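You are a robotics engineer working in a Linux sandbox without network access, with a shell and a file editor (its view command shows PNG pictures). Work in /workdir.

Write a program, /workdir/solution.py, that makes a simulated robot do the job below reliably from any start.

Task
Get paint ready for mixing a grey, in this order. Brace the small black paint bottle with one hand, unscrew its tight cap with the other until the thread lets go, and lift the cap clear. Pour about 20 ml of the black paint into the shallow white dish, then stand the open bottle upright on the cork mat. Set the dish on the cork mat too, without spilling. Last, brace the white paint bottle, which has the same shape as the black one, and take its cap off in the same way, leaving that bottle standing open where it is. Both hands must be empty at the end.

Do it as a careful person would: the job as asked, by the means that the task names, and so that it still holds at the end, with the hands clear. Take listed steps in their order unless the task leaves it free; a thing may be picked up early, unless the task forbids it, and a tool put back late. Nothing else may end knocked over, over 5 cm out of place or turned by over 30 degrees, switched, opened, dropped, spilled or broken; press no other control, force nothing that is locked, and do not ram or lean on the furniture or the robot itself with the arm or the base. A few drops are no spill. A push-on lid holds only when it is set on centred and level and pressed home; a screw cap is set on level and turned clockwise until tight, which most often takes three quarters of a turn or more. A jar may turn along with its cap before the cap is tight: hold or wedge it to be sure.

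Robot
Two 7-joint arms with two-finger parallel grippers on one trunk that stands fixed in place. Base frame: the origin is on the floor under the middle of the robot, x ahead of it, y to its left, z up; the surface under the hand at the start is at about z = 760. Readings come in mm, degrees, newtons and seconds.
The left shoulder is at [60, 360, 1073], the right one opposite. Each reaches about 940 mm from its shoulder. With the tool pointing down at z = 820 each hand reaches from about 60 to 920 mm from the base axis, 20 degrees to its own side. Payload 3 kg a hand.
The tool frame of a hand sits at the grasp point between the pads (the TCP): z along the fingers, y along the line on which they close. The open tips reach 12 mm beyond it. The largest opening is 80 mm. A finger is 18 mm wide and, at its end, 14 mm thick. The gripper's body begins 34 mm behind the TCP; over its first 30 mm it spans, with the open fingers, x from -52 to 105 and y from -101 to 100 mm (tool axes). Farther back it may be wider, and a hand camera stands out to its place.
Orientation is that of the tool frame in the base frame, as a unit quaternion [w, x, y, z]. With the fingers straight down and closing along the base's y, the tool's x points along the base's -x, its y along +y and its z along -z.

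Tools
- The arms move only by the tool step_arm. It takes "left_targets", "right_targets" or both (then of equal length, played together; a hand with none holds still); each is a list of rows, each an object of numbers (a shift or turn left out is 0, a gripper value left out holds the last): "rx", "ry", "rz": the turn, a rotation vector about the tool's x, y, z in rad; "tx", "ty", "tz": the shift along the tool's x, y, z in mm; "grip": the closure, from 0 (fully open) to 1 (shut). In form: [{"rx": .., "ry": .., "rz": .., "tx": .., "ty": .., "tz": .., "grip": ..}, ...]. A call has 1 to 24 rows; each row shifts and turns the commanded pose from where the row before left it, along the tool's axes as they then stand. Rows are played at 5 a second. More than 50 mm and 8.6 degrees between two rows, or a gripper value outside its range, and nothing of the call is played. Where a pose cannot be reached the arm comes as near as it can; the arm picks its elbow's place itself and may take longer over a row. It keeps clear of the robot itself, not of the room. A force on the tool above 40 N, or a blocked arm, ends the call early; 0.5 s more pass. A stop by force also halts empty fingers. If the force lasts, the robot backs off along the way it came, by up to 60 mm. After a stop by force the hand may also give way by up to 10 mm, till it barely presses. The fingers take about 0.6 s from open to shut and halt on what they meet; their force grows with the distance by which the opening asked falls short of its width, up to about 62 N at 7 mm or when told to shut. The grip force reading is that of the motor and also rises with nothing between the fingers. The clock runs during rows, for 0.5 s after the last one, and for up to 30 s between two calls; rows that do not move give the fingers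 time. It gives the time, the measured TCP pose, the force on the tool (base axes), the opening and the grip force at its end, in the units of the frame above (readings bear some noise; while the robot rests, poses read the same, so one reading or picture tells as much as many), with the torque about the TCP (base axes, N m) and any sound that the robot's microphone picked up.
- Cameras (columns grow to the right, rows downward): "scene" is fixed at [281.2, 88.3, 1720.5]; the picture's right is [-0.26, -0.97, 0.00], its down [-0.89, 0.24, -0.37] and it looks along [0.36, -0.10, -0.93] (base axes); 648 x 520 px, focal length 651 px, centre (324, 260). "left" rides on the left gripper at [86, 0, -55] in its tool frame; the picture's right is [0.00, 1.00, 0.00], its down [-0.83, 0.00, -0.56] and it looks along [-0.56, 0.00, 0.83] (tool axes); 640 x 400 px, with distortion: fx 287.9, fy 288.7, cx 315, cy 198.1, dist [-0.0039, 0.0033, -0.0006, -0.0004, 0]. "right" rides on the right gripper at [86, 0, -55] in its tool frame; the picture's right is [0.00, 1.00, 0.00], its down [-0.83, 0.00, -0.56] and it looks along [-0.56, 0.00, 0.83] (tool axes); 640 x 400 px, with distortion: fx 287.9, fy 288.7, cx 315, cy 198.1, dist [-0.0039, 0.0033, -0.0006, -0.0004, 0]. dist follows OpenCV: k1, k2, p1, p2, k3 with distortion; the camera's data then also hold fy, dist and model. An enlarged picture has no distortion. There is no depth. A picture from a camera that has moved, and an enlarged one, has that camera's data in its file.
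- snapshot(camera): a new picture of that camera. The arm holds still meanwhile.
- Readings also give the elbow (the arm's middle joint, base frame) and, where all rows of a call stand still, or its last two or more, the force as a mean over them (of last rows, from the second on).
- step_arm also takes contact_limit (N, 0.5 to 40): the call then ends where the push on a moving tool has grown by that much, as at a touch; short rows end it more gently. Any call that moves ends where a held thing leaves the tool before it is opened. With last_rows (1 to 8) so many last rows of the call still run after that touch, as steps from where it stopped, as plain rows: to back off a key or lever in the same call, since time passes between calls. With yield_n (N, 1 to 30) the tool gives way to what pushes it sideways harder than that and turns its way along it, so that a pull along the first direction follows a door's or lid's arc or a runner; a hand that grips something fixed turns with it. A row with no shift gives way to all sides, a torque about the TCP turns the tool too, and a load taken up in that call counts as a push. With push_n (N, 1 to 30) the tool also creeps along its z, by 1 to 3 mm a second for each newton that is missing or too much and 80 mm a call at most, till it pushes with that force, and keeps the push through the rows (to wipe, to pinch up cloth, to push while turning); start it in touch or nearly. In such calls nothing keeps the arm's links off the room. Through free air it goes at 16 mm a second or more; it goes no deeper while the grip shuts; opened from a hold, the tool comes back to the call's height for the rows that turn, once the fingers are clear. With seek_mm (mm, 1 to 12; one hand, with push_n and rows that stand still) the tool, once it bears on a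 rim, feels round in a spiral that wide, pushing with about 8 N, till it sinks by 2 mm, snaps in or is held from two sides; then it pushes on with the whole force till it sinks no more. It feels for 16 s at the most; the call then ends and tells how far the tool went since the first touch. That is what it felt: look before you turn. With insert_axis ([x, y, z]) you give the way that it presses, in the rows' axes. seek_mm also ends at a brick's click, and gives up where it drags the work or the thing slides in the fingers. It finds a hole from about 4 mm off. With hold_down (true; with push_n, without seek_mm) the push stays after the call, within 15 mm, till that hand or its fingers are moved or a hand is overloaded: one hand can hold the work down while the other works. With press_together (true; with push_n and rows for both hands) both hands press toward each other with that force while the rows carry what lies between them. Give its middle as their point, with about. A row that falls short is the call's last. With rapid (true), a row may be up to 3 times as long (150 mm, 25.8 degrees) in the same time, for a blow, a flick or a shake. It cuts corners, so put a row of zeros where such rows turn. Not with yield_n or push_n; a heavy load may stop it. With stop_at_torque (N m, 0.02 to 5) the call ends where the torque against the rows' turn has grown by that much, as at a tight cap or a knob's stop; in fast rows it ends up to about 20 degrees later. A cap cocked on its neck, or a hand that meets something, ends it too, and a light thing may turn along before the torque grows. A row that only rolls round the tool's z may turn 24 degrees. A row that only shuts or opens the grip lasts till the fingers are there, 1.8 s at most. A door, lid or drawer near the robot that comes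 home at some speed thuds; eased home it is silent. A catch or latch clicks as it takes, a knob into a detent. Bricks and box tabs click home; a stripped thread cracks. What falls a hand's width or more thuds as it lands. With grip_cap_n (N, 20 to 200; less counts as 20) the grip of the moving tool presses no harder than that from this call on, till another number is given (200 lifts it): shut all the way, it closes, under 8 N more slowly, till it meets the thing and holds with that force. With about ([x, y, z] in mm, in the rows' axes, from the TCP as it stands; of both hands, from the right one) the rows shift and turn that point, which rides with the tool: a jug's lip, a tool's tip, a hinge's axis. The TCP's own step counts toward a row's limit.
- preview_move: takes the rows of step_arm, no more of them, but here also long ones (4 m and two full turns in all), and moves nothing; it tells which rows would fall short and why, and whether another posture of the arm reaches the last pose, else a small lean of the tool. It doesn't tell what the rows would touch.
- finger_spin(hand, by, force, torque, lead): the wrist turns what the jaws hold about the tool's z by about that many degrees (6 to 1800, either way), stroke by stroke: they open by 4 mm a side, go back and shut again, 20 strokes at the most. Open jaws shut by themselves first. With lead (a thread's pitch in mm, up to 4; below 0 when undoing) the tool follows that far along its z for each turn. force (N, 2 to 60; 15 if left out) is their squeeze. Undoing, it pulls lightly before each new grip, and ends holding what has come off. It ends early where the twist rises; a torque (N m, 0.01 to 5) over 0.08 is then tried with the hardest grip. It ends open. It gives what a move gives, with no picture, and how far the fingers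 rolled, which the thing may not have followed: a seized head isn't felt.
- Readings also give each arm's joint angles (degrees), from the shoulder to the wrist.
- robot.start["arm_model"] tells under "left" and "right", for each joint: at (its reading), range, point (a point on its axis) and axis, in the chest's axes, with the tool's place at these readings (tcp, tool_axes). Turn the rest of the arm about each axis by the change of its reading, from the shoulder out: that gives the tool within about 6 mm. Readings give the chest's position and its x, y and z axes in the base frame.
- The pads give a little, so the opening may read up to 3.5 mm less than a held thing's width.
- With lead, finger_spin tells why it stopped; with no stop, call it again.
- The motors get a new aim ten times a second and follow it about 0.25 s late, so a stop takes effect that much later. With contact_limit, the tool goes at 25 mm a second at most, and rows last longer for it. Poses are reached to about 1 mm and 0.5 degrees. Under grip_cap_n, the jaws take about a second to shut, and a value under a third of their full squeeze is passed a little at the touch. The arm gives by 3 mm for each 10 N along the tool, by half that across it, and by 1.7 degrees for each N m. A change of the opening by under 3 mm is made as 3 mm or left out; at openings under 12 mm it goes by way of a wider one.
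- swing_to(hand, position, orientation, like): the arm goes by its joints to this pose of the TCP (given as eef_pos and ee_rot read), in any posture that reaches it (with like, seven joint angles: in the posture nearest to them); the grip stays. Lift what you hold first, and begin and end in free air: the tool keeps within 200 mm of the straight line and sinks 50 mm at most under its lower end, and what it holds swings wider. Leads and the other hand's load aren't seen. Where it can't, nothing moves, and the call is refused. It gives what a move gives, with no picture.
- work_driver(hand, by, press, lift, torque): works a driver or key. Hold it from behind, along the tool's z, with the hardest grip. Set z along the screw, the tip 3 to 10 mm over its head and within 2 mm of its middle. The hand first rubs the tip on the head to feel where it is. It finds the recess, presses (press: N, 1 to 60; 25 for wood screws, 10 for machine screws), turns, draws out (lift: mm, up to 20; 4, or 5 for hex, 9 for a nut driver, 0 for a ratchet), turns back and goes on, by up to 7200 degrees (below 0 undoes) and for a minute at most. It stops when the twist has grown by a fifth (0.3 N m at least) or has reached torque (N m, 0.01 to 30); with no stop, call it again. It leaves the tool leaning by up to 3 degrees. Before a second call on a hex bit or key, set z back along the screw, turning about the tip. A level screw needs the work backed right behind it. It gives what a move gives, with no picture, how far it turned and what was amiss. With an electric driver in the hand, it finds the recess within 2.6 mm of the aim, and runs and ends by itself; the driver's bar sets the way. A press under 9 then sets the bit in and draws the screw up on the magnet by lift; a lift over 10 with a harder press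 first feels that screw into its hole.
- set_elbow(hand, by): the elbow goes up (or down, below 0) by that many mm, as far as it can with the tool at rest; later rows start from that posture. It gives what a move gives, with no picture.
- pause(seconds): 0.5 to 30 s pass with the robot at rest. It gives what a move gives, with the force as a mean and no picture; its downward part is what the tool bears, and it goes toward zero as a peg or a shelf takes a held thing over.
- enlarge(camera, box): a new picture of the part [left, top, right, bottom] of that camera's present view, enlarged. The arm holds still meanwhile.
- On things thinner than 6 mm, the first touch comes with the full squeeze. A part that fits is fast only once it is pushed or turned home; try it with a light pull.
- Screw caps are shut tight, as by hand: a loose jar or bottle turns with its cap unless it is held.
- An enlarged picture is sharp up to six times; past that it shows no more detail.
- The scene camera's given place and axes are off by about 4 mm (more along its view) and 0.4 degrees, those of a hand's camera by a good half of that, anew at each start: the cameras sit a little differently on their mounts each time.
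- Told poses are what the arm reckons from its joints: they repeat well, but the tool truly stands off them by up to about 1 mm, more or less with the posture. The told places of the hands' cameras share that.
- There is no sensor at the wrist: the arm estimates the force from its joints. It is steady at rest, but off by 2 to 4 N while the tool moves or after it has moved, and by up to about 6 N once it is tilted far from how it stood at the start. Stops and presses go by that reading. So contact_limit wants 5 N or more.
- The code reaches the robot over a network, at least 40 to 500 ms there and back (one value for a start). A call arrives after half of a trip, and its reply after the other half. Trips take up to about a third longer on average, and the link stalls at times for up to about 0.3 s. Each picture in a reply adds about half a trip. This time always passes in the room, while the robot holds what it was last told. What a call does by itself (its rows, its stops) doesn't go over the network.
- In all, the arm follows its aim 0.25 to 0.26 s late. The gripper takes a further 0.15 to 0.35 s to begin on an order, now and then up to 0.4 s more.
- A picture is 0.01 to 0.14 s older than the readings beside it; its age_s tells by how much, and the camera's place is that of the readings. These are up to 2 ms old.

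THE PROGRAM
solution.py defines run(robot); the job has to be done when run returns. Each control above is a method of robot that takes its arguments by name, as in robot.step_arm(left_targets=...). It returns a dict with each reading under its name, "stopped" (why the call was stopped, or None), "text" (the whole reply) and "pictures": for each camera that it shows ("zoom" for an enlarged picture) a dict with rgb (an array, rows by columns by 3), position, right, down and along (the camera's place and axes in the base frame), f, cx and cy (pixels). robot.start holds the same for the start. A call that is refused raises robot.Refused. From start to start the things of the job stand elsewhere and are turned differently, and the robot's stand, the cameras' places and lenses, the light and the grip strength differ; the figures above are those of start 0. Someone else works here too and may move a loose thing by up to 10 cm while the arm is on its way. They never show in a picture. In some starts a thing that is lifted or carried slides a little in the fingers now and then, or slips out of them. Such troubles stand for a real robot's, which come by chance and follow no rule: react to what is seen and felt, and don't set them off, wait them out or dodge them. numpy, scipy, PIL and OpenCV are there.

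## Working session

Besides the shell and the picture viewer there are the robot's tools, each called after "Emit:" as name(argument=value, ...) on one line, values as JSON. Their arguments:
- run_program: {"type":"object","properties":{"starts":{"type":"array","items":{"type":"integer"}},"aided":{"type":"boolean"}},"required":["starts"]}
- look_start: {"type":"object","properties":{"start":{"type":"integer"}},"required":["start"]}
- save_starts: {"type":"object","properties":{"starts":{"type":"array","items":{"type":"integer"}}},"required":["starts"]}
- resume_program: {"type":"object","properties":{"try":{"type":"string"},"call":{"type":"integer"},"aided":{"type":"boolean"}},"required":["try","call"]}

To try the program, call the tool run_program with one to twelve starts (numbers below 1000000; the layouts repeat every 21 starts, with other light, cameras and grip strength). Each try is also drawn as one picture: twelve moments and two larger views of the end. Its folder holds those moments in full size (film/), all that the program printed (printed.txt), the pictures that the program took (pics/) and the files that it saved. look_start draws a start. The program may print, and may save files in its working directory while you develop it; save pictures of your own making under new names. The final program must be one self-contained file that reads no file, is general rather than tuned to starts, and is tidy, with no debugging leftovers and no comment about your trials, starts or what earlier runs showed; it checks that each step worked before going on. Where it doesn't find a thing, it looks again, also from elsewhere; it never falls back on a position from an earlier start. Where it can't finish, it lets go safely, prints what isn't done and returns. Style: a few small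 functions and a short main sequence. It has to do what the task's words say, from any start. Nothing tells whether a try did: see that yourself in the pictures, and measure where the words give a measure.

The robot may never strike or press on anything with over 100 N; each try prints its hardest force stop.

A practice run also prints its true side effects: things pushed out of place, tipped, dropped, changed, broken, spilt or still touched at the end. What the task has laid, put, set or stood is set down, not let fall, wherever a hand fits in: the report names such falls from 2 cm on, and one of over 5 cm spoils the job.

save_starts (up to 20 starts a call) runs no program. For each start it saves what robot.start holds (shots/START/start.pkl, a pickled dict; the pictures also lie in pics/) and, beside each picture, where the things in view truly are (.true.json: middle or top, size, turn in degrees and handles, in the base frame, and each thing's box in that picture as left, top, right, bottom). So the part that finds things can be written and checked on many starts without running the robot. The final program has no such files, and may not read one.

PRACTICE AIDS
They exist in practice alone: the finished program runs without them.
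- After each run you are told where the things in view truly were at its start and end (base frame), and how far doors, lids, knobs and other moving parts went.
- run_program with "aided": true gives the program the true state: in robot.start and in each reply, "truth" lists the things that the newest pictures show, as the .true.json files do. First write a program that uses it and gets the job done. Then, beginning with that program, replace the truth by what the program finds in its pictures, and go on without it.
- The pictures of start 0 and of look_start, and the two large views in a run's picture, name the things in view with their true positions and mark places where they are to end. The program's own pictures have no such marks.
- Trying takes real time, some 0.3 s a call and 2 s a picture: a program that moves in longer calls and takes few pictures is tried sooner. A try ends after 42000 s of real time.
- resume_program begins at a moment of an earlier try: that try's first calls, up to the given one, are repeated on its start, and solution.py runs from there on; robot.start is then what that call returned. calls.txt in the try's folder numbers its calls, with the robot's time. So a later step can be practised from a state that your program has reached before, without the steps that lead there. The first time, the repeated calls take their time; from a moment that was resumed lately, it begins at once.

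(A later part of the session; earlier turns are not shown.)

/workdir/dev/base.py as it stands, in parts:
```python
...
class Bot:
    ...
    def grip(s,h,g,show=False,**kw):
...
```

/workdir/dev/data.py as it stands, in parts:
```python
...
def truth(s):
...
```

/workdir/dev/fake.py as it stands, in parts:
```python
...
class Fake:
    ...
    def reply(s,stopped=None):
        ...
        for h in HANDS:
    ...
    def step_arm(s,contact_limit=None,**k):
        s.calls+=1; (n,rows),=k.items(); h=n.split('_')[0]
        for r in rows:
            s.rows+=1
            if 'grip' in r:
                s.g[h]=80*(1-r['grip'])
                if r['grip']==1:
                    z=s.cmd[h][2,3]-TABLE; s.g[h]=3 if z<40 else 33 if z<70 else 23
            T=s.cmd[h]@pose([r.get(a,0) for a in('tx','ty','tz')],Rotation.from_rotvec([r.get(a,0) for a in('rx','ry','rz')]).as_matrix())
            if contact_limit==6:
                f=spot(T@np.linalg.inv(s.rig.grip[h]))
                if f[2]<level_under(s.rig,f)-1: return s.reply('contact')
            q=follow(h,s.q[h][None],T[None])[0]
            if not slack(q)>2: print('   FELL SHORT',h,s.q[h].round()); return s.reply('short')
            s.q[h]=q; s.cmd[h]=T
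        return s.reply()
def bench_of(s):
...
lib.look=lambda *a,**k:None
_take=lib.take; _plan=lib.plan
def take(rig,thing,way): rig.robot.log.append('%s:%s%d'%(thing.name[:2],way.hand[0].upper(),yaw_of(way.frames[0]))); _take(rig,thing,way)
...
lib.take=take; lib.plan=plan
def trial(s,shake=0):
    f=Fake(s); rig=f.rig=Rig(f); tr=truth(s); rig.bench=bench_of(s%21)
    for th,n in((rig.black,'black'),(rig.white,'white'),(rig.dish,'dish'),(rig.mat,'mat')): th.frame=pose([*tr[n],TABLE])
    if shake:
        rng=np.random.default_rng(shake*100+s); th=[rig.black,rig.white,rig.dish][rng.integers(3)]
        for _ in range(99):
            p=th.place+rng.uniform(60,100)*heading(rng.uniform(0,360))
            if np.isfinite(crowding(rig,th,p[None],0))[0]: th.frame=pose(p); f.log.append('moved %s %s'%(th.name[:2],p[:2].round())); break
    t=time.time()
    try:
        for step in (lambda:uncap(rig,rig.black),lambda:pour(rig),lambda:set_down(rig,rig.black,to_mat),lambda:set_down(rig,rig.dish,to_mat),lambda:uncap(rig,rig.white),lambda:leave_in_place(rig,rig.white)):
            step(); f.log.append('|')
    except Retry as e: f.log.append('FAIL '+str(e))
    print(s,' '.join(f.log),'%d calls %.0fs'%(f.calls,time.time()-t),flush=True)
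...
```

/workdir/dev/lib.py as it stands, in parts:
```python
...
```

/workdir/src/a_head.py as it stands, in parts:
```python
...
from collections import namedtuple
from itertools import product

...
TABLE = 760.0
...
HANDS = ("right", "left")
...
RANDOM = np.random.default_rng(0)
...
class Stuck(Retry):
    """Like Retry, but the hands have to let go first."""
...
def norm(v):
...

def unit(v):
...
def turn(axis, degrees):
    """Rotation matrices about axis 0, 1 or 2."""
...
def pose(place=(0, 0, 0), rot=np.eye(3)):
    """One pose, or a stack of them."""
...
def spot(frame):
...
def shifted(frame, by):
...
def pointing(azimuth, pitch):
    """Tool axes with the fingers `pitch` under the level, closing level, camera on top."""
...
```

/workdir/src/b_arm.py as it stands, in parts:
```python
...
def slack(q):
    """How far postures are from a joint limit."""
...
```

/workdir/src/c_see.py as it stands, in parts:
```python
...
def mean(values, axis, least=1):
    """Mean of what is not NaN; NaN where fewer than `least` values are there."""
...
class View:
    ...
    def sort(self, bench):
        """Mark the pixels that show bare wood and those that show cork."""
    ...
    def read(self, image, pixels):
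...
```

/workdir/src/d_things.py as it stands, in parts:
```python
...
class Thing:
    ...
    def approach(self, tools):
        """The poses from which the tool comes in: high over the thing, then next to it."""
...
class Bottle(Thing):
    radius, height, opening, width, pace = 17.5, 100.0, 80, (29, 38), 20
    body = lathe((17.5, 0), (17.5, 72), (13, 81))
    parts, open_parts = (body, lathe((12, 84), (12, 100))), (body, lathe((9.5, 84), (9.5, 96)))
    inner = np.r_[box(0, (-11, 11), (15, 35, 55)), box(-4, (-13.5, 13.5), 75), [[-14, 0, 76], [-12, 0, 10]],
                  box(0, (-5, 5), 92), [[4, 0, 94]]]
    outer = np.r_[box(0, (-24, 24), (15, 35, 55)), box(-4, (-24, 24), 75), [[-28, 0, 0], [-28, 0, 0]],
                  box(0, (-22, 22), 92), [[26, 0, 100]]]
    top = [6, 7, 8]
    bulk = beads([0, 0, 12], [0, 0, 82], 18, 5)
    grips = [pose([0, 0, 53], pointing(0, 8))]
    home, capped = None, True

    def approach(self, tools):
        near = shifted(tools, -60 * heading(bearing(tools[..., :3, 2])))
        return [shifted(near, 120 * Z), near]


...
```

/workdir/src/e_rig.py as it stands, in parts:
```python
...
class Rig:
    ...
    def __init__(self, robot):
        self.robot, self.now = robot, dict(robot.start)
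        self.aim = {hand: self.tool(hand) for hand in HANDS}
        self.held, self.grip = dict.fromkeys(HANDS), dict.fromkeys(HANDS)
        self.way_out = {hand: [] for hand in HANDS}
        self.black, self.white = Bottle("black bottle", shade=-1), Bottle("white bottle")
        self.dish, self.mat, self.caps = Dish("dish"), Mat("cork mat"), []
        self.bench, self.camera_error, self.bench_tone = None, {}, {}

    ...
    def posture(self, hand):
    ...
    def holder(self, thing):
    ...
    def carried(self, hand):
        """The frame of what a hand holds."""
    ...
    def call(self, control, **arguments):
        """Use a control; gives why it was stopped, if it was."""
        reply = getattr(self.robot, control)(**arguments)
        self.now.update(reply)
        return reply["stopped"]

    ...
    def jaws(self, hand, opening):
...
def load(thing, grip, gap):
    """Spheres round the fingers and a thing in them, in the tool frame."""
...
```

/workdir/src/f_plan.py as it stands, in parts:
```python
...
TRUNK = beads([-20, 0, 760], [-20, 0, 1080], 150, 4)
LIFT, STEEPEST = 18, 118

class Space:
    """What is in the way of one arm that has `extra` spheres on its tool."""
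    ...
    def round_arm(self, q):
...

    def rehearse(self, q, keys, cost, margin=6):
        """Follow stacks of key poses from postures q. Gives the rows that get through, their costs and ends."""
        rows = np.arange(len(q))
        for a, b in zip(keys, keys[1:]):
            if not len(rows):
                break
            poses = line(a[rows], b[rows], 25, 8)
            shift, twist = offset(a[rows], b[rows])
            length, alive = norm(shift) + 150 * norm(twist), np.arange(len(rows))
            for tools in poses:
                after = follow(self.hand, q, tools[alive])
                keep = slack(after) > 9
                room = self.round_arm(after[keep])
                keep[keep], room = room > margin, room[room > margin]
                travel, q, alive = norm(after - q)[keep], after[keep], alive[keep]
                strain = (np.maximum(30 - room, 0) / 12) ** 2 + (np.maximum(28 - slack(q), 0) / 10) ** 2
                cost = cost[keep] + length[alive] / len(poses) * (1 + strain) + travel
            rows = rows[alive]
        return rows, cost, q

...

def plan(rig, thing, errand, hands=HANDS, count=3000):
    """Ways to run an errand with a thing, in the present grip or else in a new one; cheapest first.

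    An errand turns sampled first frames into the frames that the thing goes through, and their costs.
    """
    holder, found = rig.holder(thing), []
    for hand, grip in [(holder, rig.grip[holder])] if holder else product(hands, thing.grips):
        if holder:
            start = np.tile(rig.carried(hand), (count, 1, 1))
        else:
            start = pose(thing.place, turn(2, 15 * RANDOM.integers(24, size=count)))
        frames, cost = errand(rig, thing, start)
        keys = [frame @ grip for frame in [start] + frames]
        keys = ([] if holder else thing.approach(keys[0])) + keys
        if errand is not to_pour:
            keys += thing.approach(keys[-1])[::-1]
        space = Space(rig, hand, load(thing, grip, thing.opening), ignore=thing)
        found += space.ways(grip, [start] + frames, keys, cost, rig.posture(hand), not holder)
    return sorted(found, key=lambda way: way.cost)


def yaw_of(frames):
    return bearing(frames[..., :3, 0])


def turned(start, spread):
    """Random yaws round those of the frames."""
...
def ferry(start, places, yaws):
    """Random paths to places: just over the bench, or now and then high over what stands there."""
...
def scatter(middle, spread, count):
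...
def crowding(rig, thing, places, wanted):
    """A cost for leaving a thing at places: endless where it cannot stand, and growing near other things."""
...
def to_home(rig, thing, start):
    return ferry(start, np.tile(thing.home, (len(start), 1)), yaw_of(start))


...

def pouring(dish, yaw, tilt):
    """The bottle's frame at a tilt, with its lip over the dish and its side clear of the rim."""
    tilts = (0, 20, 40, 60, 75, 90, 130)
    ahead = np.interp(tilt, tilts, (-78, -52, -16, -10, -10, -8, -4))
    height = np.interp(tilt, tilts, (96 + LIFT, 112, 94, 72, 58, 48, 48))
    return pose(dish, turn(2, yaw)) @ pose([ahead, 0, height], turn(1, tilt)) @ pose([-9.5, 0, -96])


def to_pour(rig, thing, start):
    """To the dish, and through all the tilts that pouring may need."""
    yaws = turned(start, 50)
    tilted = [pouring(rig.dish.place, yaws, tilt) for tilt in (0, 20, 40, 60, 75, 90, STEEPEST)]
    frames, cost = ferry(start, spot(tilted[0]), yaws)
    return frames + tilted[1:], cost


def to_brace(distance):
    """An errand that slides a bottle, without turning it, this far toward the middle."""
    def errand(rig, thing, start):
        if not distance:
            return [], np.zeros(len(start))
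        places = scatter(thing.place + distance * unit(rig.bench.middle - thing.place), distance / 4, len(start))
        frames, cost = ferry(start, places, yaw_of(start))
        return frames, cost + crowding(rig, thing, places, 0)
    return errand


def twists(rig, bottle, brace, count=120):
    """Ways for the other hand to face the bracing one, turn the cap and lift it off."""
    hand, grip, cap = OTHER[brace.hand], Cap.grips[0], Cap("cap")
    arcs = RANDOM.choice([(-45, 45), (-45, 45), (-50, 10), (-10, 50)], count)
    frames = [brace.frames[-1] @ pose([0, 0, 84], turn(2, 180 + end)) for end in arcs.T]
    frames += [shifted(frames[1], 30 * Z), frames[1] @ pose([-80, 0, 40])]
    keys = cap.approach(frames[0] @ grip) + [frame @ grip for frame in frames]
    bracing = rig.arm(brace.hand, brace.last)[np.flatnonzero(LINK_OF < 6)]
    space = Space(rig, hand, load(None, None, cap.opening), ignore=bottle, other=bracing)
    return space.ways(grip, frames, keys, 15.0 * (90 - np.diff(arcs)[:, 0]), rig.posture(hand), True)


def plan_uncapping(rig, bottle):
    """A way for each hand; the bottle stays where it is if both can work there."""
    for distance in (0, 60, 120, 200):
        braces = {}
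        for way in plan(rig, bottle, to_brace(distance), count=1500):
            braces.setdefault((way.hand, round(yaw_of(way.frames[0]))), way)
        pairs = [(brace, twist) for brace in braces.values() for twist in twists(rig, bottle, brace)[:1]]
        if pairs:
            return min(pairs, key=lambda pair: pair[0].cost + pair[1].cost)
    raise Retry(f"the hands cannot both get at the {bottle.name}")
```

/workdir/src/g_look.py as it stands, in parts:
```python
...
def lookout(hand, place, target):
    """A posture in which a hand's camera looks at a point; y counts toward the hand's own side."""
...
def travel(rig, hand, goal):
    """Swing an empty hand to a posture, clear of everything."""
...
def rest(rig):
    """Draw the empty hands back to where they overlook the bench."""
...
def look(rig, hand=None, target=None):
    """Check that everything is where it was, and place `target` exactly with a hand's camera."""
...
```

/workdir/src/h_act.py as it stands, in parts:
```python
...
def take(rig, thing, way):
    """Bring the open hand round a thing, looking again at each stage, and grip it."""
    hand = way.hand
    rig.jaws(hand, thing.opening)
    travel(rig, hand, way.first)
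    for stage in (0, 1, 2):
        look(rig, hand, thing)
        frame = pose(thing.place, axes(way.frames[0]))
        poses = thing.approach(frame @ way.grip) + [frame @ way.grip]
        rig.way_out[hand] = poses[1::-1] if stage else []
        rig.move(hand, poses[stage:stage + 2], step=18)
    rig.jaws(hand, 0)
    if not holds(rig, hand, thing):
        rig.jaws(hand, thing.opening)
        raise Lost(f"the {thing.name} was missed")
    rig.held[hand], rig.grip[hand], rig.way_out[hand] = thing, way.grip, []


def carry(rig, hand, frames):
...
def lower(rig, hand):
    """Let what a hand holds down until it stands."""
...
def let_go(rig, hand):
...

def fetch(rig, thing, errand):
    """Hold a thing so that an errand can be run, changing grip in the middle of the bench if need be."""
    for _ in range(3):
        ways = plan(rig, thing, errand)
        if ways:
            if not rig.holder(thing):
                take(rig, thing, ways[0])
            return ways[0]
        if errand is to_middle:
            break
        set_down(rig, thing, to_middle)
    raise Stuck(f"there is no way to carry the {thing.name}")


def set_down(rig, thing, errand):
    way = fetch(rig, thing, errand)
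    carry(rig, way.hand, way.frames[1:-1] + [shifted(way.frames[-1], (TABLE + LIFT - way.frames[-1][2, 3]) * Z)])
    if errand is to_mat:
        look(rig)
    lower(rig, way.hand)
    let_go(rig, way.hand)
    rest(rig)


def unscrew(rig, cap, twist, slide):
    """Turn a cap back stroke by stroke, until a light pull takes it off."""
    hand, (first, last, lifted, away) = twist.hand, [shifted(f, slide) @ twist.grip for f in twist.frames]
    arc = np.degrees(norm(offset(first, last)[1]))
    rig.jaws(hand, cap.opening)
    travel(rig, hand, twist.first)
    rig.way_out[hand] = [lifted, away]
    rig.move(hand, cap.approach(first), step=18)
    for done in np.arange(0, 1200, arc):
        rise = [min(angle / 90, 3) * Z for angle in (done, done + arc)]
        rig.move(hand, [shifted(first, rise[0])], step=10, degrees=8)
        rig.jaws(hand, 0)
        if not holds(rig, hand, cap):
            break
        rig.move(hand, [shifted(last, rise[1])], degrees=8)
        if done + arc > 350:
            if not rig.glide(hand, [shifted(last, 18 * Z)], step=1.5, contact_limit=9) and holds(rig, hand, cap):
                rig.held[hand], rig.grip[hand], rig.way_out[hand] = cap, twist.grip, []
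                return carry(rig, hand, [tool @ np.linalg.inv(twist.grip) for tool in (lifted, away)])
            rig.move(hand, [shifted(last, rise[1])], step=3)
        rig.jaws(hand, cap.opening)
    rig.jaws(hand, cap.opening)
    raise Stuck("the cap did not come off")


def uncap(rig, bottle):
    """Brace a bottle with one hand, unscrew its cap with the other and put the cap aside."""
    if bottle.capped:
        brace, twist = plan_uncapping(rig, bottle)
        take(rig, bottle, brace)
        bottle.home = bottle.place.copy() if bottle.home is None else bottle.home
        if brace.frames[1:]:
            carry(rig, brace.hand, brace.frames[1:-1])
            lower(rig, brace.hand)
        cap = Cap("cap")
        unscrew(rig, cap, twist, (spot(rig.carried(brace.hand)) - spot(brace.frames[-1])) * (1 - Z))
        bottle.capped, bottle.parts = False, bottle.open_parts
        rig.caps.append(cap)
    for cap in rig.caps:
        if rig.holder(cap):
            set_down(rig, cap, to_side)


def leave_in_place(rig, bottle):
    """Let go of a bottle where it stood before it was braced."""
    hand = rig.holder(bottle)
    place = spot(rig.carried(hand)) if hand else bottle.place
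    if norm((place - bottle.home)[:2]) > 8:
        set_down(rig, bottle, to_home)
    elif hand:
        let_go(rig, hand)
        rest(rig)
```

View /tmp/m.png

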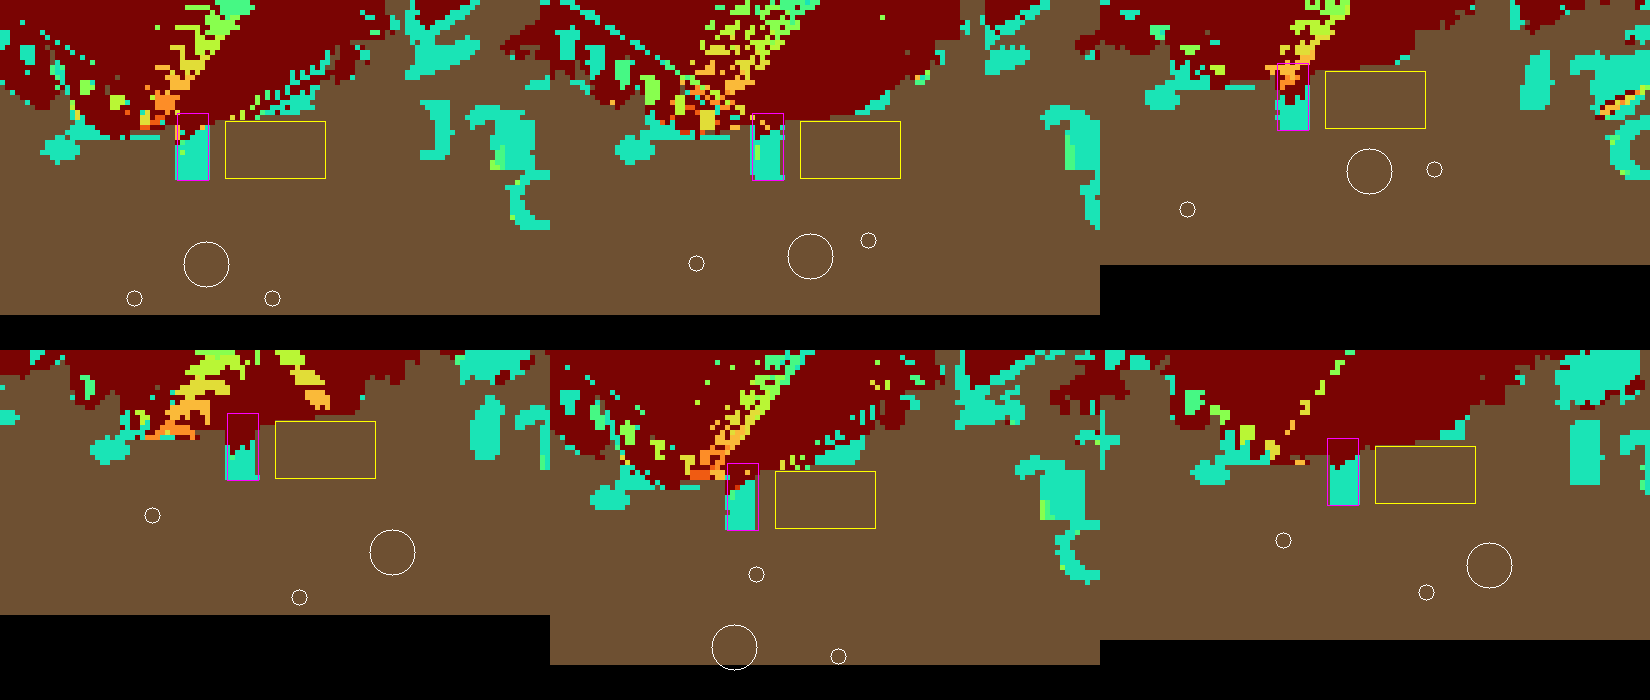

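```bash
cd /workdir; python - <<'E'
s=open('src/f_plan.py').read()
s=s.replace("LIFT, STEEPEST = 18, 118","LIFT = 18\nTILTS = (0, 20, 40, 60, 75, 90, 112)")
s=s.replace('''    def rehearse(self, q, keys, cost, margin=6):
        """Follow stacks of key poses from postures q. Gives the rows that get through, their costs and ends."""
        rows = np.arange(len(q))
''','''    def rehearse(self, q, keys, cost):
        """Follow stacks of key poses from postures q. Gives the rows that get through, their costs and ends."""
        rows = np.arange(len(q))
        margin, limit = self.round_arm(q).min(initial=7) - 1, slack(q).min(initial=10) - 1
''').replace("keep = slack(after) > 9","keep = slack(after) > limit")
a=s.index("def plan(rig"); b=s.index("def yaw_of")
s=s[:a]+'''def sample(rig, thing, errand, hand, grip, frame=None, q=None, count=3000):
    """Ways to run an errand with a thing held at `frame` in posture q, or taken up anew if these are None.

    An errand turns a stack of first frames into random frames for the thing to go through, and their costs.
    """
    fresh = frame is None
    if fresh:
        start, q = pose(thing.place, turn(2, 10 * RANDOM.integers(36, size=count))), rig.posture(hand)
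    else:
        start = np.tile(frame, (count, 1, 1))
    frames, cost = errand(rig, thing, start)
    keys = [frame @ grip for frame in [start] + frames]
    before = thing.approach(keys[0]) if fresh else []
    after = [] if errand is to_pour else thing.approach(keys[-1])[::-1]
    space = Space(rig, hand, load(thing, grip, thing.opening), ignore=thing)
    return space.ways(grip, [start] + frames, before + keys + after, cost, q, fresh)


def plan_anew(rig, thing, errand, grips=None):
    found = [way for hand, grip in product(HANDS, grips or thing.grips) for way in sample(rig, thing, errand, hand, grip)]
    return sorted(found, key=lambda way: way.cost)


def plan(rig, thing, errand):
    """Ways to run an errand, in the present grip if there is one; cheapest first."""
    hand = rig.holder(thing)
    if hand:
        return sample(rig, thing, errand, hand, rig.grip[hand], rig.carried(hand), rig.posture(hand))
    return plan_anew(rig, thing, errand)


def imagined(rig, thing, frame):
    """A copy of the rig with the hands at rest and a thing standing at a frame, and the copy of that thing."""
    twin, thing = deepcopy((rig, thing), {id(rig.robot): rig.robot, id(rig.bench): rig.bench})
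    thing.frame, twin.held = frame, dict.fromkeys(HANDS)
    twin.now.update({hand + "_joint angles": lookout(hand, *LOOKOUTS[-1]) for hand in HANDS})
    return twin, thing


def plan_change(rig, thing, works):
    """A way to stand a thing somewhere else, such that `works(rig, thing)` holds afterwards."""
    tried = []
    for way in plan(rig, thing, to_middle):
        place = spot(way.frames[-1])
        if len(tried) < 8 and all(norm(place - other) > 60 for other in tried):
            tried.append(place)
            if len(works(*imagined(rig, thing, pose(place)))) > 3:
                return way
    return None


'''+s[b:]
a=s.index("def pouring"); b=s.index("def twists")
s=s[:a]+'''def pouring(dish, yaw, tilt):
    """The bottle's frame at a tilt, with its lip over the dish and its side clear of the rim."""
    ahead = np.interp(tilt, TILTS, (-78, -52, -16, -10, -10, -8, -5))
    height = np.interp(tilt, TILTS, (96 + LIFT, 112, 94, 72, 58, 48, 48))
    return pose(dish, turn(2, yaw)) @ pose([ahead, 0, height], turn(1, tilt)) @ pose([-9.5, 0, -96])


def to_pour(rig, thing, start):
    """To the dish, and through all the tilts that pouring may need, swivelling a little on the way."""
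    yaws = turned(start, 50)
    swivel = RANDOM.uniform(-50, 50, len(start)) * RANDOM.integers(2, size=len(start))
    tilted = [pouring(rig.dish.place, yaws + swivel * min(tilt / 60, 1), tilt) for tilt in TILTS]
    frames, cost = ferry(start, spot(tilted[0]), yaws)
    return frames + tilted[1:], cost


def to_brace(distance):
    """An errand that brings a bottle about this far toward the middle."""
    def errand(rig, thing, start):
        if not distance:
            return [], np.zeros(len(start))
        places = scatter(thing.place + distance * unit(rig.bench.middle - thing.place), distance / 4, len(start))
        frames, cost = ferry(start, places, turned(start, 60))
        return frames, cost + crowding(rig, thing, places, 0)
    return errand


'''+s[b:]
s=s.replace("frames += [shifted(frames[1], 30 * Z), frames[1] @ pose([-80, 0, 40])]","frames += [shifted(frames[1], 30 * Z), brace.frames[-1] @ pose([90, 0, 124], turn(2, 180 + arcs.mean(1)))]")
s=s[:s.index("def plan_uncapping")]+'''def plan_uncapping(rig, bottle):
    """A way for each hand. The bottle stays where it is if both can work there."""
    for distance in (0, 60, 120, 200):
        braces = {}
        for way in plan_anew(rig, bottle, to_brace(distance), bottle.grips[:1]):
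            braces.setdefault((way.hand, round(yaw_of(way.frames[-1]) / 10), way.last[6] > 0), way)
        pairs = [(brace, twist) for brace in braces.values() for twist in twists(rig, bottle, brace)[:1]]
        pairs.sort(key=lambda pair: pair[0].cost + pair[1].cost)
        for brace, twist in pairs[:8] if bottle is rig.black else []:
            if len(sample(rig, bottle, to_pour, brace.hand, brace.grip, brace.frames[-1], brace.last)) > 10:
                return brace, twist
        if pairs:
            return pairs[0]
    raise Stuck(f"the hands cannot both get at the {bottle.name}")
'''
s=s.replace('''    return ferry(start, np.tile(thing.home, (len(start), 1)), yaw_of(start))''','''    """Back to where it was first taken, turned as it was then if that can be done."""
    astray = RANDOM.random(len(start)) < 0.3
    yaws = yaw_of(start) + (yaw_of(thing.home) - yaw_of(start) + 180) % 360 - 180
    frames, cost = ferry(start, np.tile(spot(thing.home), (len(start), 1)), np.where(astray, turned(start, 50), yaws))
    return frames, cost + 3000 * astray''')
open('src/f_plan.py','w').write(s)

s=open('src/a_head.py').read()
s=s.replace("from itertools","from copy import deepcopy\nfrom itertools"); open('src/a_head.py','w').write(s)
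s=open('src/d_things.py').read()
s=s.replace("grips = [pose([0, 0, 53], pointing(0, 8))]","grips = [pose([0, 0, height], pointing(0, pitch)) for height, pitch in ((53, 8), (55, 18), (62, 40))]")
open('src/d_things.py','w').write(s)
s=open('src/e_rig.py').read()
s=s.replace("self.robot, self.now = robot, dict(robot.start)","self.robot, self.now = robot, {key: value for key, value in robot.start.items() if key.startswith(HANDS)}")
s=s.replace("self.now.update(reply)","self.now.update({key: reply[key] for key in self.now if key in reply})")
open('src/e_rig.py','w').write(s)

s=open('src/h_act.py').read()
a=s.index("def fetch"); b=s.index("def unscrew")
s=s[:a]+'''def fetch(rig, thing, errand):
    """A way to run an errand, after making room for it or changing hands if need be."""
    for _ in range(3):
        ways = plan(rig, thing, errand) or plan(rig, thing, errand)
        if ways:
            return ways[0]
        way = plan_change(rig, thing, lambda twin, same: plan(twin, same, errand))
        if way:
            deliver(rig, thing, way)
        elif rig.holder(thing) or errand is not to_pour:
            break
        else:
            way = plan_change(rig, rig.dish, lambda twin, _: plan(twin, twin.black, to_pour))
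            deliver(rig, rig.dish, way or fetch(rig, rig.dish, to_middle))
    raise Stuck(f"there is no way to carry the {thing.name}")


def deliver(rig, thing, way):
    """Carry a thing along a way, stand it there and draw back."""
    take(rig, thing, way)
    carry(rig, way.hand, way.frames[1:-1] + [shifted(way.frames[-1], (TABLE + LIFT - way.frames[-1][2, 3]) * Z)])
    if way.frames[-1][2, 3] > TABLE:
        look(rig)
    lower(rig, way.hand)
    let_go(rig, way.hand)
    rest(rig)


def set_down(rig, thing, errand):
    deliver(rig, thing, fetch(rig, thing, errand))


'''+s[b:]
s=s.replace('''    hand = way.hand
    rig.jaws(hand, thing.opening)
    travel(rig, hand, way.first)
    for stage''','''    hand = way.hand
    if rig.holder(thing):
        return
    rig.jaws(hand, thing.opening)
    travel(rig, hand, way.first)
    for stage''')
s=s.replace("bottle.home = bottle.place.copy() if bottle.home is None else bottle.home","bottle.home = rig.carried(brace.hand) if bottle.home is None else bottle.home").replace("(place - bottle.home)[:2]","(place - spot(bottle.home))[:2]")
open('src/h_act.py','w').write(s)
E
cat > src/i_pour.py <<'E'


def pour(rig):
    way = fetch(rig, rig.black, to_pour)
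    take(rig, rig.black, way)
    carry(rig, way.hand, way.frames[1:-6])
    look(rig)
    carry(rig, way.hand, way.frames[-6:] + way.frames[-2:-8:-1])
E
cd dev; python - <<'E'
s=open('fake.py').read()
a=s.index("_take=lib.take"); b=s.index("def trial")
s=s[:a]+'''_take=lib.take; _plan=lib.plan; _pu=lib.plan_uncapping
def take(rig,thing,way):
    if not rig.holder(thing): rig.robot.log.append('%s:%s%d/%d'%(thing.name[:2].upper(),way.hand[0],yaw_of(way.frames[0]),np.degrees(np.arcsin(-way.grip[2,2]))))
    _take(rig,thing,way)
def plan(rig,thing,errand,**k):
    w=_plan(rig,thing,errand,**k); hi='^' if w and w[0].frames[1][2,3]>TABLE+124.5 else ''
    rig.robot.log.append('%s%s(%d%s)'%('' if rig is rig.robot.rig else '?',errand.__name__.replace('to_','')[:3],len(w),hi)); return w
def plan_uncapping(rig,b):
    a,t=_pu(rig,b); d=norm(spot(a.frames[-1])-b.place); rig.robot.log.append('U%s'%('' if d<1 else '%d'%d)); return a,t
lib.take=take; lib.plan=plan; lib.plan_uncapping=plan_uncapping
'''+s[b:]
s=s.replace("s.g[h]=3 if z<40 else 33 if z<70 else 23","s.g[h]=3 if z<40 else 33 if z<80 else 23")
open('fake.py','w').write(s)
E
cat > all.sh <<'E'
export OMP_NUM_THREADS=1 OPENBLAS_NUM_THREADS=1; cd /workdir/dev
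(python fake.py "range(0,11)" $1 > /tmp/a.txt 2>&1 &  python fake.py "range(11,21)" $1 > /tmp/b.txt 2>&1; wait); cat /tmp/a.txt /tmp/b.txt
E
bash all.sh
```

```text
0 FAIL the hands cannot both get at the black bottle 0 calls 1s
   FELL SHORT left [  -7.   33.   40.  129.  -86.    2. -133.]
1 U BL:r70/7 sid(311) | pou(18) | mat(179) | mat(21) DI:l50/69 | U WH:r140/7 FAIL the left hand was stopped: short 82 calls 14s
2 U67 BL:l-50/7 sid(249) | pou(1) | mat(0) mat(0) mid(80) ?mat(59) mat(60) BL:l50/40 | mat(92) DI:l10/69 | U WH:l0/7 sid(22) | | 109 calls 17s
3 U BL:l-120/7 sid(209) | pou(0) pou(0) mid(16) ?pou(4) pou(4) BL:l20/7 | mat(38) | mat(38) DI:l100/69 | U WH:l-10/7 sid(167) | | 108 calls 21s
   FELL SHORT left [ -19.   36.   52.  137.  -91.    4. -142.]
4 U BL:l-130/7 sid(18) | pou(23) | mat(1^) | mat(28) DI:l-140/69 | U WH:r140/7 FAIL the left hand was stopped: short 77 calls 8s
5 U BL:l-69/7 sid(120) | pou(17^) | mat(3^) | mat(26) DI:r-19/69 | U WH:l0/7 sid(219) | | 94 calls 13s
6 U207 BL:l-50/7 sid(455) | pou(0) pou(0) mid(50) ?pou(96) pou(97) BL:r-40/17 | mat(55) | mat(98) DI:l20/69 | U WH:l0/7 sid(163) | | 118 calls 25s
7 U BL:l-120/7 sid(278) | pou(10) | mat(4^) | mat(160) DI:l10/69 | U WH:l-10/7 sid(511) | | 104 calls 13s
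8 U BL:l-90/7 sid(381) | pou(56) | mat(1^) | mat(225) DI:r-19/69 | U143 WH:r59/7 sid(484) | hom(372) | 115 calls 15s
9 U BL:r0/7 sid(430) | pou(145) | mat(36) | mat(113) DI:l0/69 | U189 WH:r29/7 sid(350) | hom(505) | 109 calls 17s
10 U74 BL:l29/7 sid(1) | pou(76) | mat(76) | mat(375) DI:l40/69 | U WH:l0/7 sid(15) | | 105 calls 12s
11 U BL:r90/7 sid(388) | pou(0) pou(0) mid(322) ?pou(2) ?pou(3) ?pou(2) ?pou(3) ?pou(0) ?pou(0) ?pou(2) ?pou(1) FAIL there is no way to carry the black bottle 33 calls 36s
12 U BL:r70/7 sid(502) | pou(19^) | mat(217) | mat(158) DI:r0/69 | U WH:l0/7 sid(505) | | 91 calls 13s
13 U57 BL:l-80/7 sid(272) | pou(0) pou(0) mid(50) ?pou(0) ?pou(0) ?pou(0) ?pou(0) ?pou(0) ?pou(0) ?pou(1^) FAIL there is no way to carry the black bottle 44 calls 29s
14 U BL:r20/7 sid(438) | pou(223) | mat(39) | mat(222) DI:r29/69 | U WH:l0/7 sid(448) | | 93 calls 16s
15 U BL:r-19/7 sid(121) | pou(0) pou(0) mid(241) ?pou(123) pou(105) BL:l50/17 | mat(53) | mat(61) DI:r90/69 | U WH:l-19/7 sid(481) | | 105 calls 33s
16 U BL:r-40/7 sid(86) | pou(51) | mat(56) | mat(83) DI:l80/69 | U WH:l-19/7 sid(14) | | 103 calls 14s
17 U241 BL:l-100/7 sid(142) | pou(0) pou(0) mid(65) ?pou(69) pou(73) BL:r-50/17 | mat(52) | mat(130) DI:l20/69 | U WH:l-19/7 sid(242) | | 110 calls 29s
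18 U69 BL:l-80/7 sid(117) | pou(0) pou(0) mid(162) ?pou(0) ?pou(0) ?pou(0) ?pou(0) ?pou(0) ?pou(0) ?pou(0) ?pou(1^) FAIL there is no way to carry the black bottle 36 calls 29s
19 U BL:r10/7 sid(280) | pou(30) | mat(0) mat(0) mid(26) ?mat(26) mat(19) BL:r20/40 | mat(33) DI:r-30/69 | U WH:l-10/7 sid(354) | | 106 calls 17s
20 U BL:r20/7 sid(396) | pou(394) | mat(0) mat(0) mid(299) ?mat(11) mat(20) BL:l-100/40 | mat(123) DI:r-30/69 | U WH:l-69/7 sid(512) | | 105 calls 20s
```

```bash
cd /workdir/dev; export OMP_NUM_THREADS=1 OPENBLAS_NUM_THREADS=1; cat > t11.py <<'E'
from fake import *
variants={'cam30':pose([0,0,14],pointing(0,60)),'cam24':pose([0,0,14],pointing(0,66)),'cube34':pose([0,0,14],pointing(0,56)@turn(2,180))}
for s in eval(sys.argv[1]):
    f=Fake(s); rig=f.rig=Rig(f); tr=truth(s); rig.bench=bench_of(s%21)
    for th,n in((rig.black,'black'),(rig.white,'white'),(rig.dish,'dish'),(rig.mat,'mat')): th.frame=pose([*tr[n],TABLE])
    row=[]
    for b in (rig.black,rig.white):
        braces={}
        for way in plan_anew(rig,b,to_brace(0),b.grips[:1]): braces.setdefault((way.hand,round(yaw_of(way.frames[-1])/10),way.last[6]>0),way)
        o=[]
        for n,g in variants.items():
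            Cap.grips=[g]; o.append(sum(bool(twists(rig,b,w,60)) for w in braces.values()))
        row.append('%s %s braces %d %s'%(b.name[0],b.place[:2].astype(int),len(braces),o))
    print(s,' | '.join(row),flush=True)
E
(python t11.py "range(0,11)" > /tmp/a.txt 2>&1 &  python t11.py "range(11,21)" > /tmp/b.txt 2>&1; wait); cat /tmp/a.txt /tmp/b.txt
```

```text
0 b [657 270] braces 10 [0, 0, 0] | w [ 579 -191] braces 26 [13, 14, 17]
1 b [598 -86] braces 5 [5, 5, 4] | w [458 -42] braces 18 [9, 8, 9]
2 b [590 173] braces 17 [0, 0, 0] | w [ 578 -272] braces 11 [3, 3, 4]
3 b [396 264] braces 9 [4, 4, 4] | w [ 602 -242] braces 21 [8, 8, 8]
4 b [399 246] braces 10 [3, 3, 5] | w [399 -30] braces 12 [5, 3, 1]
5 b [571 -43] braces 20 [11, 14, 8] | w [ 571 -210] braces 13 [7, 6, 11]
6 b [699 405] braces 16 [0, 0, 0] | w [ 620 -176] braces 15 [6, 6, 7]
7 b [429 310] braces 34 [6, 5, 8] | w [ 456 -262] braces 26 [7, 6, 7]
8 b [620 168] braces 19 [3, 1, 7] | w [ 699 -297] braces 18 [0, 0, 0]
9 b [504 248] braces 27 [14, 14, 16] | w [ 720 -289] braces 14 [0, 0, 0]
10 b [600 -24] braces 6 [0, 0, 0] | w [ 577 -242] braces 12 [5, 5, 6]
11 b [546 103] braces 8 [7, 8, 7] | w [383 -62] braces 14 [6, 4, 2]
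12 b [639 270] braces 26 [4, 4, 6] | w [ 486 -118] braces 33 [23, 22, 22]
13 b [665 210] braces 19 [0, 0, 1] | w [501 -84] braces 32 [24, 25, 23]
14 b [548 344] braces 22 [8, 8, 11] | w [ 560 -221] braces 26 [12, 14, 17]
15 b [541 103] braces 34 [24, 24, 24] | w [ 492 -356] braces 34 [8, 9, 11]
16 b [457 144] braces 15 [10, 9, 10] | w [ 590 -327] braces 15 [5, 5, 4]
17 b [605 358] braces 12 [0, 0, 0] | w [ 527 -367] braces 18 [8, 8, 8]
18 b [614 149] braces 19 [0, 2, 1] | w [ 511 -137] braces 22 [14, 14, 14]
19 b [469 222] braces 15 [12, 10, 12] | w [ 514 -121] braces 20 [18, 18, 17]
20 b [576 341] braces 24 [7, 7, 8] | w [ 656 -154] braces 19 [2, 4, 4]
```

```bash
cd /workdir; ls; wc src/*.py; cat src/a_head.py src/b_arm.py
```

```text
dev
pics
runs
shots
solution.py
src
start0
tab.py
tab2.py
   99   388  2759 src/a_head.py
   96   687  4700 src/b_arm.py
  141   735  6543 src/c_see.py
  133   850  6423 src/d_things.py
   98   491  4589 src/e_rig.py
  271  1744 13870 src/f_plan.py
   93   465  3943 src/g_look.py
  145   626  5611 src/h_act.py
    8    19   210 src/i_pour.py
 1084  6005 48648 total
"""Get paint ready for mixing a grey: uncap, pour, set on the mat, uncap the second bottle.

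Lengths are in mm and angles in degrees. A pose is a 4 x 4 matrix in the base frame.
"""
from collections import namedtuple
from copy import deepcopy
from itertools import product

import cv2
import numpy as np
from scipy import ndimage
from scipy.spatial.transform import Rotation

TABLE = 760.0
X, Y, Z = np.eye(3)
HANDS = ("right", "left")
OTHER = {"right": "left", "left": "right"}
RANDOM = np.random.default_rng(0)


class Retry(Exception):
    """A step was broken off and is to be planned anew."""


class Stuck(Retry):
    """Like Retry, but the hands have to let go first."""


class Lost(Stuck):
    """Like Stuck, and the things have to be searched for again."""


# ---------------------------------------------------------------- geometry

def norm(v):
    return np.linalg.norm(v, axis=-1)


def unit(v):
    return v / norm(v)[..., None]


def turn(axis, degrees):
    """Rotation matrices about axis 0, 1 or 2."""
    c, s = np.cos(np.radians(degrees)), np.sin(np.radians(degrees))
    i, j = (axis + 1) % 3, (axis + 2) % 3
    rot = np.zeros(np.shape(c) + (3, 3))
    rot[..., axis, axis] = 1
    rot[..., i, i], rot[..., j, j], rot[..., j, i], rot[..., i, j] = c, c, s, -s
    return rot


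def pose(place=(0, 0, 0), rot=np.eye(3)):
    """One pose, or a stack of them."""
    out = np.zeros(np.broadcast_shapes(np.shape(place)[:-1], np.shape(rot)[:-2]) + (4, 4))
    out[..., :3, :3], out[..., :3, 3], out[..., 3, 3] = rot, place, 1
    return out


def spot(frame):
    return frame[..., :3, 3]


def axes(frame):
    return frame[..., :3, :3]


def shifted(frame, by):
    return pose(by) @ frame


def apply(frame, points):
    return np.asarray(points) @ np.swapaxes(axes(frame), -1, -2) + spot(frame)[..., None, :]


def heading(degrees):
    return turn(2, degrees)[..., 0]


def bearing(v):
    return np.degrees(np.arctan2(v[..., 1], v[..., 0]))


def pointing(azimuth, pitch):
    """Tool axes with the fingers `pitch` under the level, closing level, camera on top."""
    return turn(2, azimuth) @ turn(1, 90 + pitch) @ turn(2, 180)


def offset(a, b):
    """The shift in the base frame and the rotation vector in a's frame that lead from a to b."""
    return spot(b) - spot(a), Rotation.from_matrix(np.swapaxes(axes(a), -1, -2) @ axes(b)).as_rotvec()


def line(a, b, step, degrees):
    """Poses along the straight line from a to b, without a."""
    shift, twist = offset(a, b)
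    count = int(max(norm(shift).max() / step, np.degrees(norm(twist).max()) / degrees) - 1e-6) + 1
    return [pose(spot(a) + part * shift, axes(a) @ Rotation.from_rotvec(part * twist).as_matrix())
            for part in np.arange(1, count + 1) / count]
# ---------------------------------------------------------------- the arms' kinematics and shape

SIDE = {"right": 1, "left": -1}
SHOULDER = {"right": np.array([60, -360, 1073.0]), "left": np.array([60, 360, 1073.0])}
LINKS = np.array([[0, 0, 0]] * 3 + [[82.5, 0, 316], [-82.5, 0, 384], [0, 0, 0], [-88, 0, 207]])
JOINT_LOW = np.array([-164, -99, -164, 28, -164, -33, -209])
JOINT_HIGH = np.array([164, 99, 164, 160, 164, 179, 119])
LENS = pose([86, 0, -55], turn(1, -34.05) @ turn(2, 90))


def beads(first, last, radius, count):
    """A row of spheres (x, y, z, radius)."""
    return np.c_[np.linspace(first, last, count), np.full(count, radius)]


SHAPE = [
    beads([0, 0, -270], [0, 0, -90], 85, 3),
    beads([0, -65, 0], [0, 65, 0], 75, 2),
    beads([0, 0, 110], [0, 0, 230], 75, 2),
    beads([0, -55, 0], [0, 55, 0], 75, 2),
    np.r_[beads([0, 0, -290], [0, 0, -210], 72, 2), beads([0, 60, -150], [0, 85, -70], 58, 3),
          beads([0, 0, 0], [0, 75, 0], 68, 3)],
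    beads([-88, 0, -42], [-88, 0, 70], 52, 4),
    np.r_[beads([0, -60, -128], [0, -60, -128], 32, 1), beads([0, -82, -54], [0, 82, -54], 24, 7),
          beads([0, -82, -83], [0, 82, -83], 24, 7), beads([-34, -8, -63], [-34, 8, -63], 20, 2),
          beads([92, 0, -65], [92, 0, -65], 22, 1), beads([58, 0, -81], [58, 0, -81], 12, 1)],
]
LINK_OF = np.concatenate([[i] * len(part) for i, part in enumerate(SHAPE)])
RADII = np.concatenate(SHAPE)[:, 3]


def fingers(gap):
    """Spheres round the fingers, in the tool frame."""
    tip, root = gap / 2 + 7, gap / 2 + 14
    return np.r_[beads([0, -tip, 2], [0, tip, 2], 12, 2), beads([0, -root, -20], [0, root, -20], 15, 2)]


def chain(hand, q):
    """The frame of every link for postures q; the last is the tool's."""
    q, frame, links = np.asarray(q, float), pose(SHOULDER[hand]), []
    for i in range(7):
        frame = frame @ pose(LINKS[i], turn(1, q[..., i]) if i % 2 else turn(2, SIDE[hand] * q[..., i]))
        links.append(frame)
    return links


def spheres(hand, q, extra):
    """Centres and radii of the spheres that cover an arm and of `extra` ones that ride on its tool."""
    links = chain(hand, q)
    centres = [apply(link, part[:, :3] * [1, SIDE[hand], 1]) for link, part in zip(links, SHAPE)]
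    return np.concatenate(centres + [apply(links[-1], extra[:, :3])], -2), np.r_[RADII, extra[:, 3]]


def slack(q):
    """How far postures are from a joint limit."""
    return np.minimum(q - JOINT_LOW, JOINT_HIGH - q).min(-1)


def postures(hand, tool):
    """Sampled postures that put the tool at a pose."""
    s, q7 = SIDE[hand], np.arange(-203.0, 115, 3)
    wrist = axes(tool) @ turn(2, -s * q7)
    reach = np.einsum("nji,nj->ni", wrist, spot(tool) - wrist @ LINKS[6] - SHOULDER[hand])
    upper, fore = norm(LINKS[3]), norm(LINKS[4])
    kink = np.arctan2(LINKS[3, 0], LINKS[3, 2]) - np.arctan2(LINKS[4, 0], LINKS[4, 2])
    found = []
    with np.errstate(invalid="ignore"):
        q4 = np.degrees(kink + np.arccos((norm(reach) ** 2 - upper ** 2 - fore ** 2) / (2 * upper * fore)))
        span = LINKS[3] @ turn(1, q4) + LINKS[4]
        bend = np.arccos(span[:, 2] / np.hypot(reach[:, 0], reach[:, 2]))
        for sign in (1, -1):
            q6 = (np.degrees(sign * bend - np.arctan2(reach[:, 0], reach[:, 2])) + 107) % 360 - 107
            seen = np.einsum("nij,nj->ni", turn(1, q6), reach)
            q5 = (bearing(span) - bearing(seen) + 180) % 360 - 180
            arm = wrist @ turn(1, -q6) @ turn(2, -q5) @ turn(1, -q4)
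            for flip in (1, -1):
                q1 = bearing(flip * arm[:, :, 2])
                q2 = flip * np.degrees(np.arccos(arm[:, 2, 2]))
                q3 = bearing(flip * arm[:, 2] * [-1, 1, 1])
                found.append(np.c_[s * q1, q2, s * q3, q4, s * q5, q6, q7])
        q = np.concatenate(found)
        return q[(slack(q) > 10) & (np.abs(q[:, [0, 2]]).max(1) < 125)]


def follow(hand, q, tools):
    """Postures after short straight moves to poses, as the arm makes them; NaN where it cannot."""
    start = q
    for _ in range(3):
        links = np.stack(chain(hand, q), 1)
        shafts = np.where(np.arange(7)[:, None] % 2, links[..., :3, 1], SIDE[hand] * links[..., :3, 2])
        tool = links[:, -1]
        rates = np.concatenate([np.cross(shafts, spot(tool)[:, None] - spot(links)) / 500, shafts], -1)
        error = np.c_[(spot(tools) - spot(tool)) / 500, np.cross(axes(tool), axes(tools), axis=-2).sum(-1) / 2]
        gram = np.swapaxes(rates, 1, 2) @ rates + 1e-5 * np.eye(6)
        q = q + np.degrees(rates @ np.linalg.solve(gram, error[..., None]))[..., 0]
    return np.where(((norm(error) < 0.004) & (np.abs(q - start).max(1) < 20))[:, None], q, np.nan)
```

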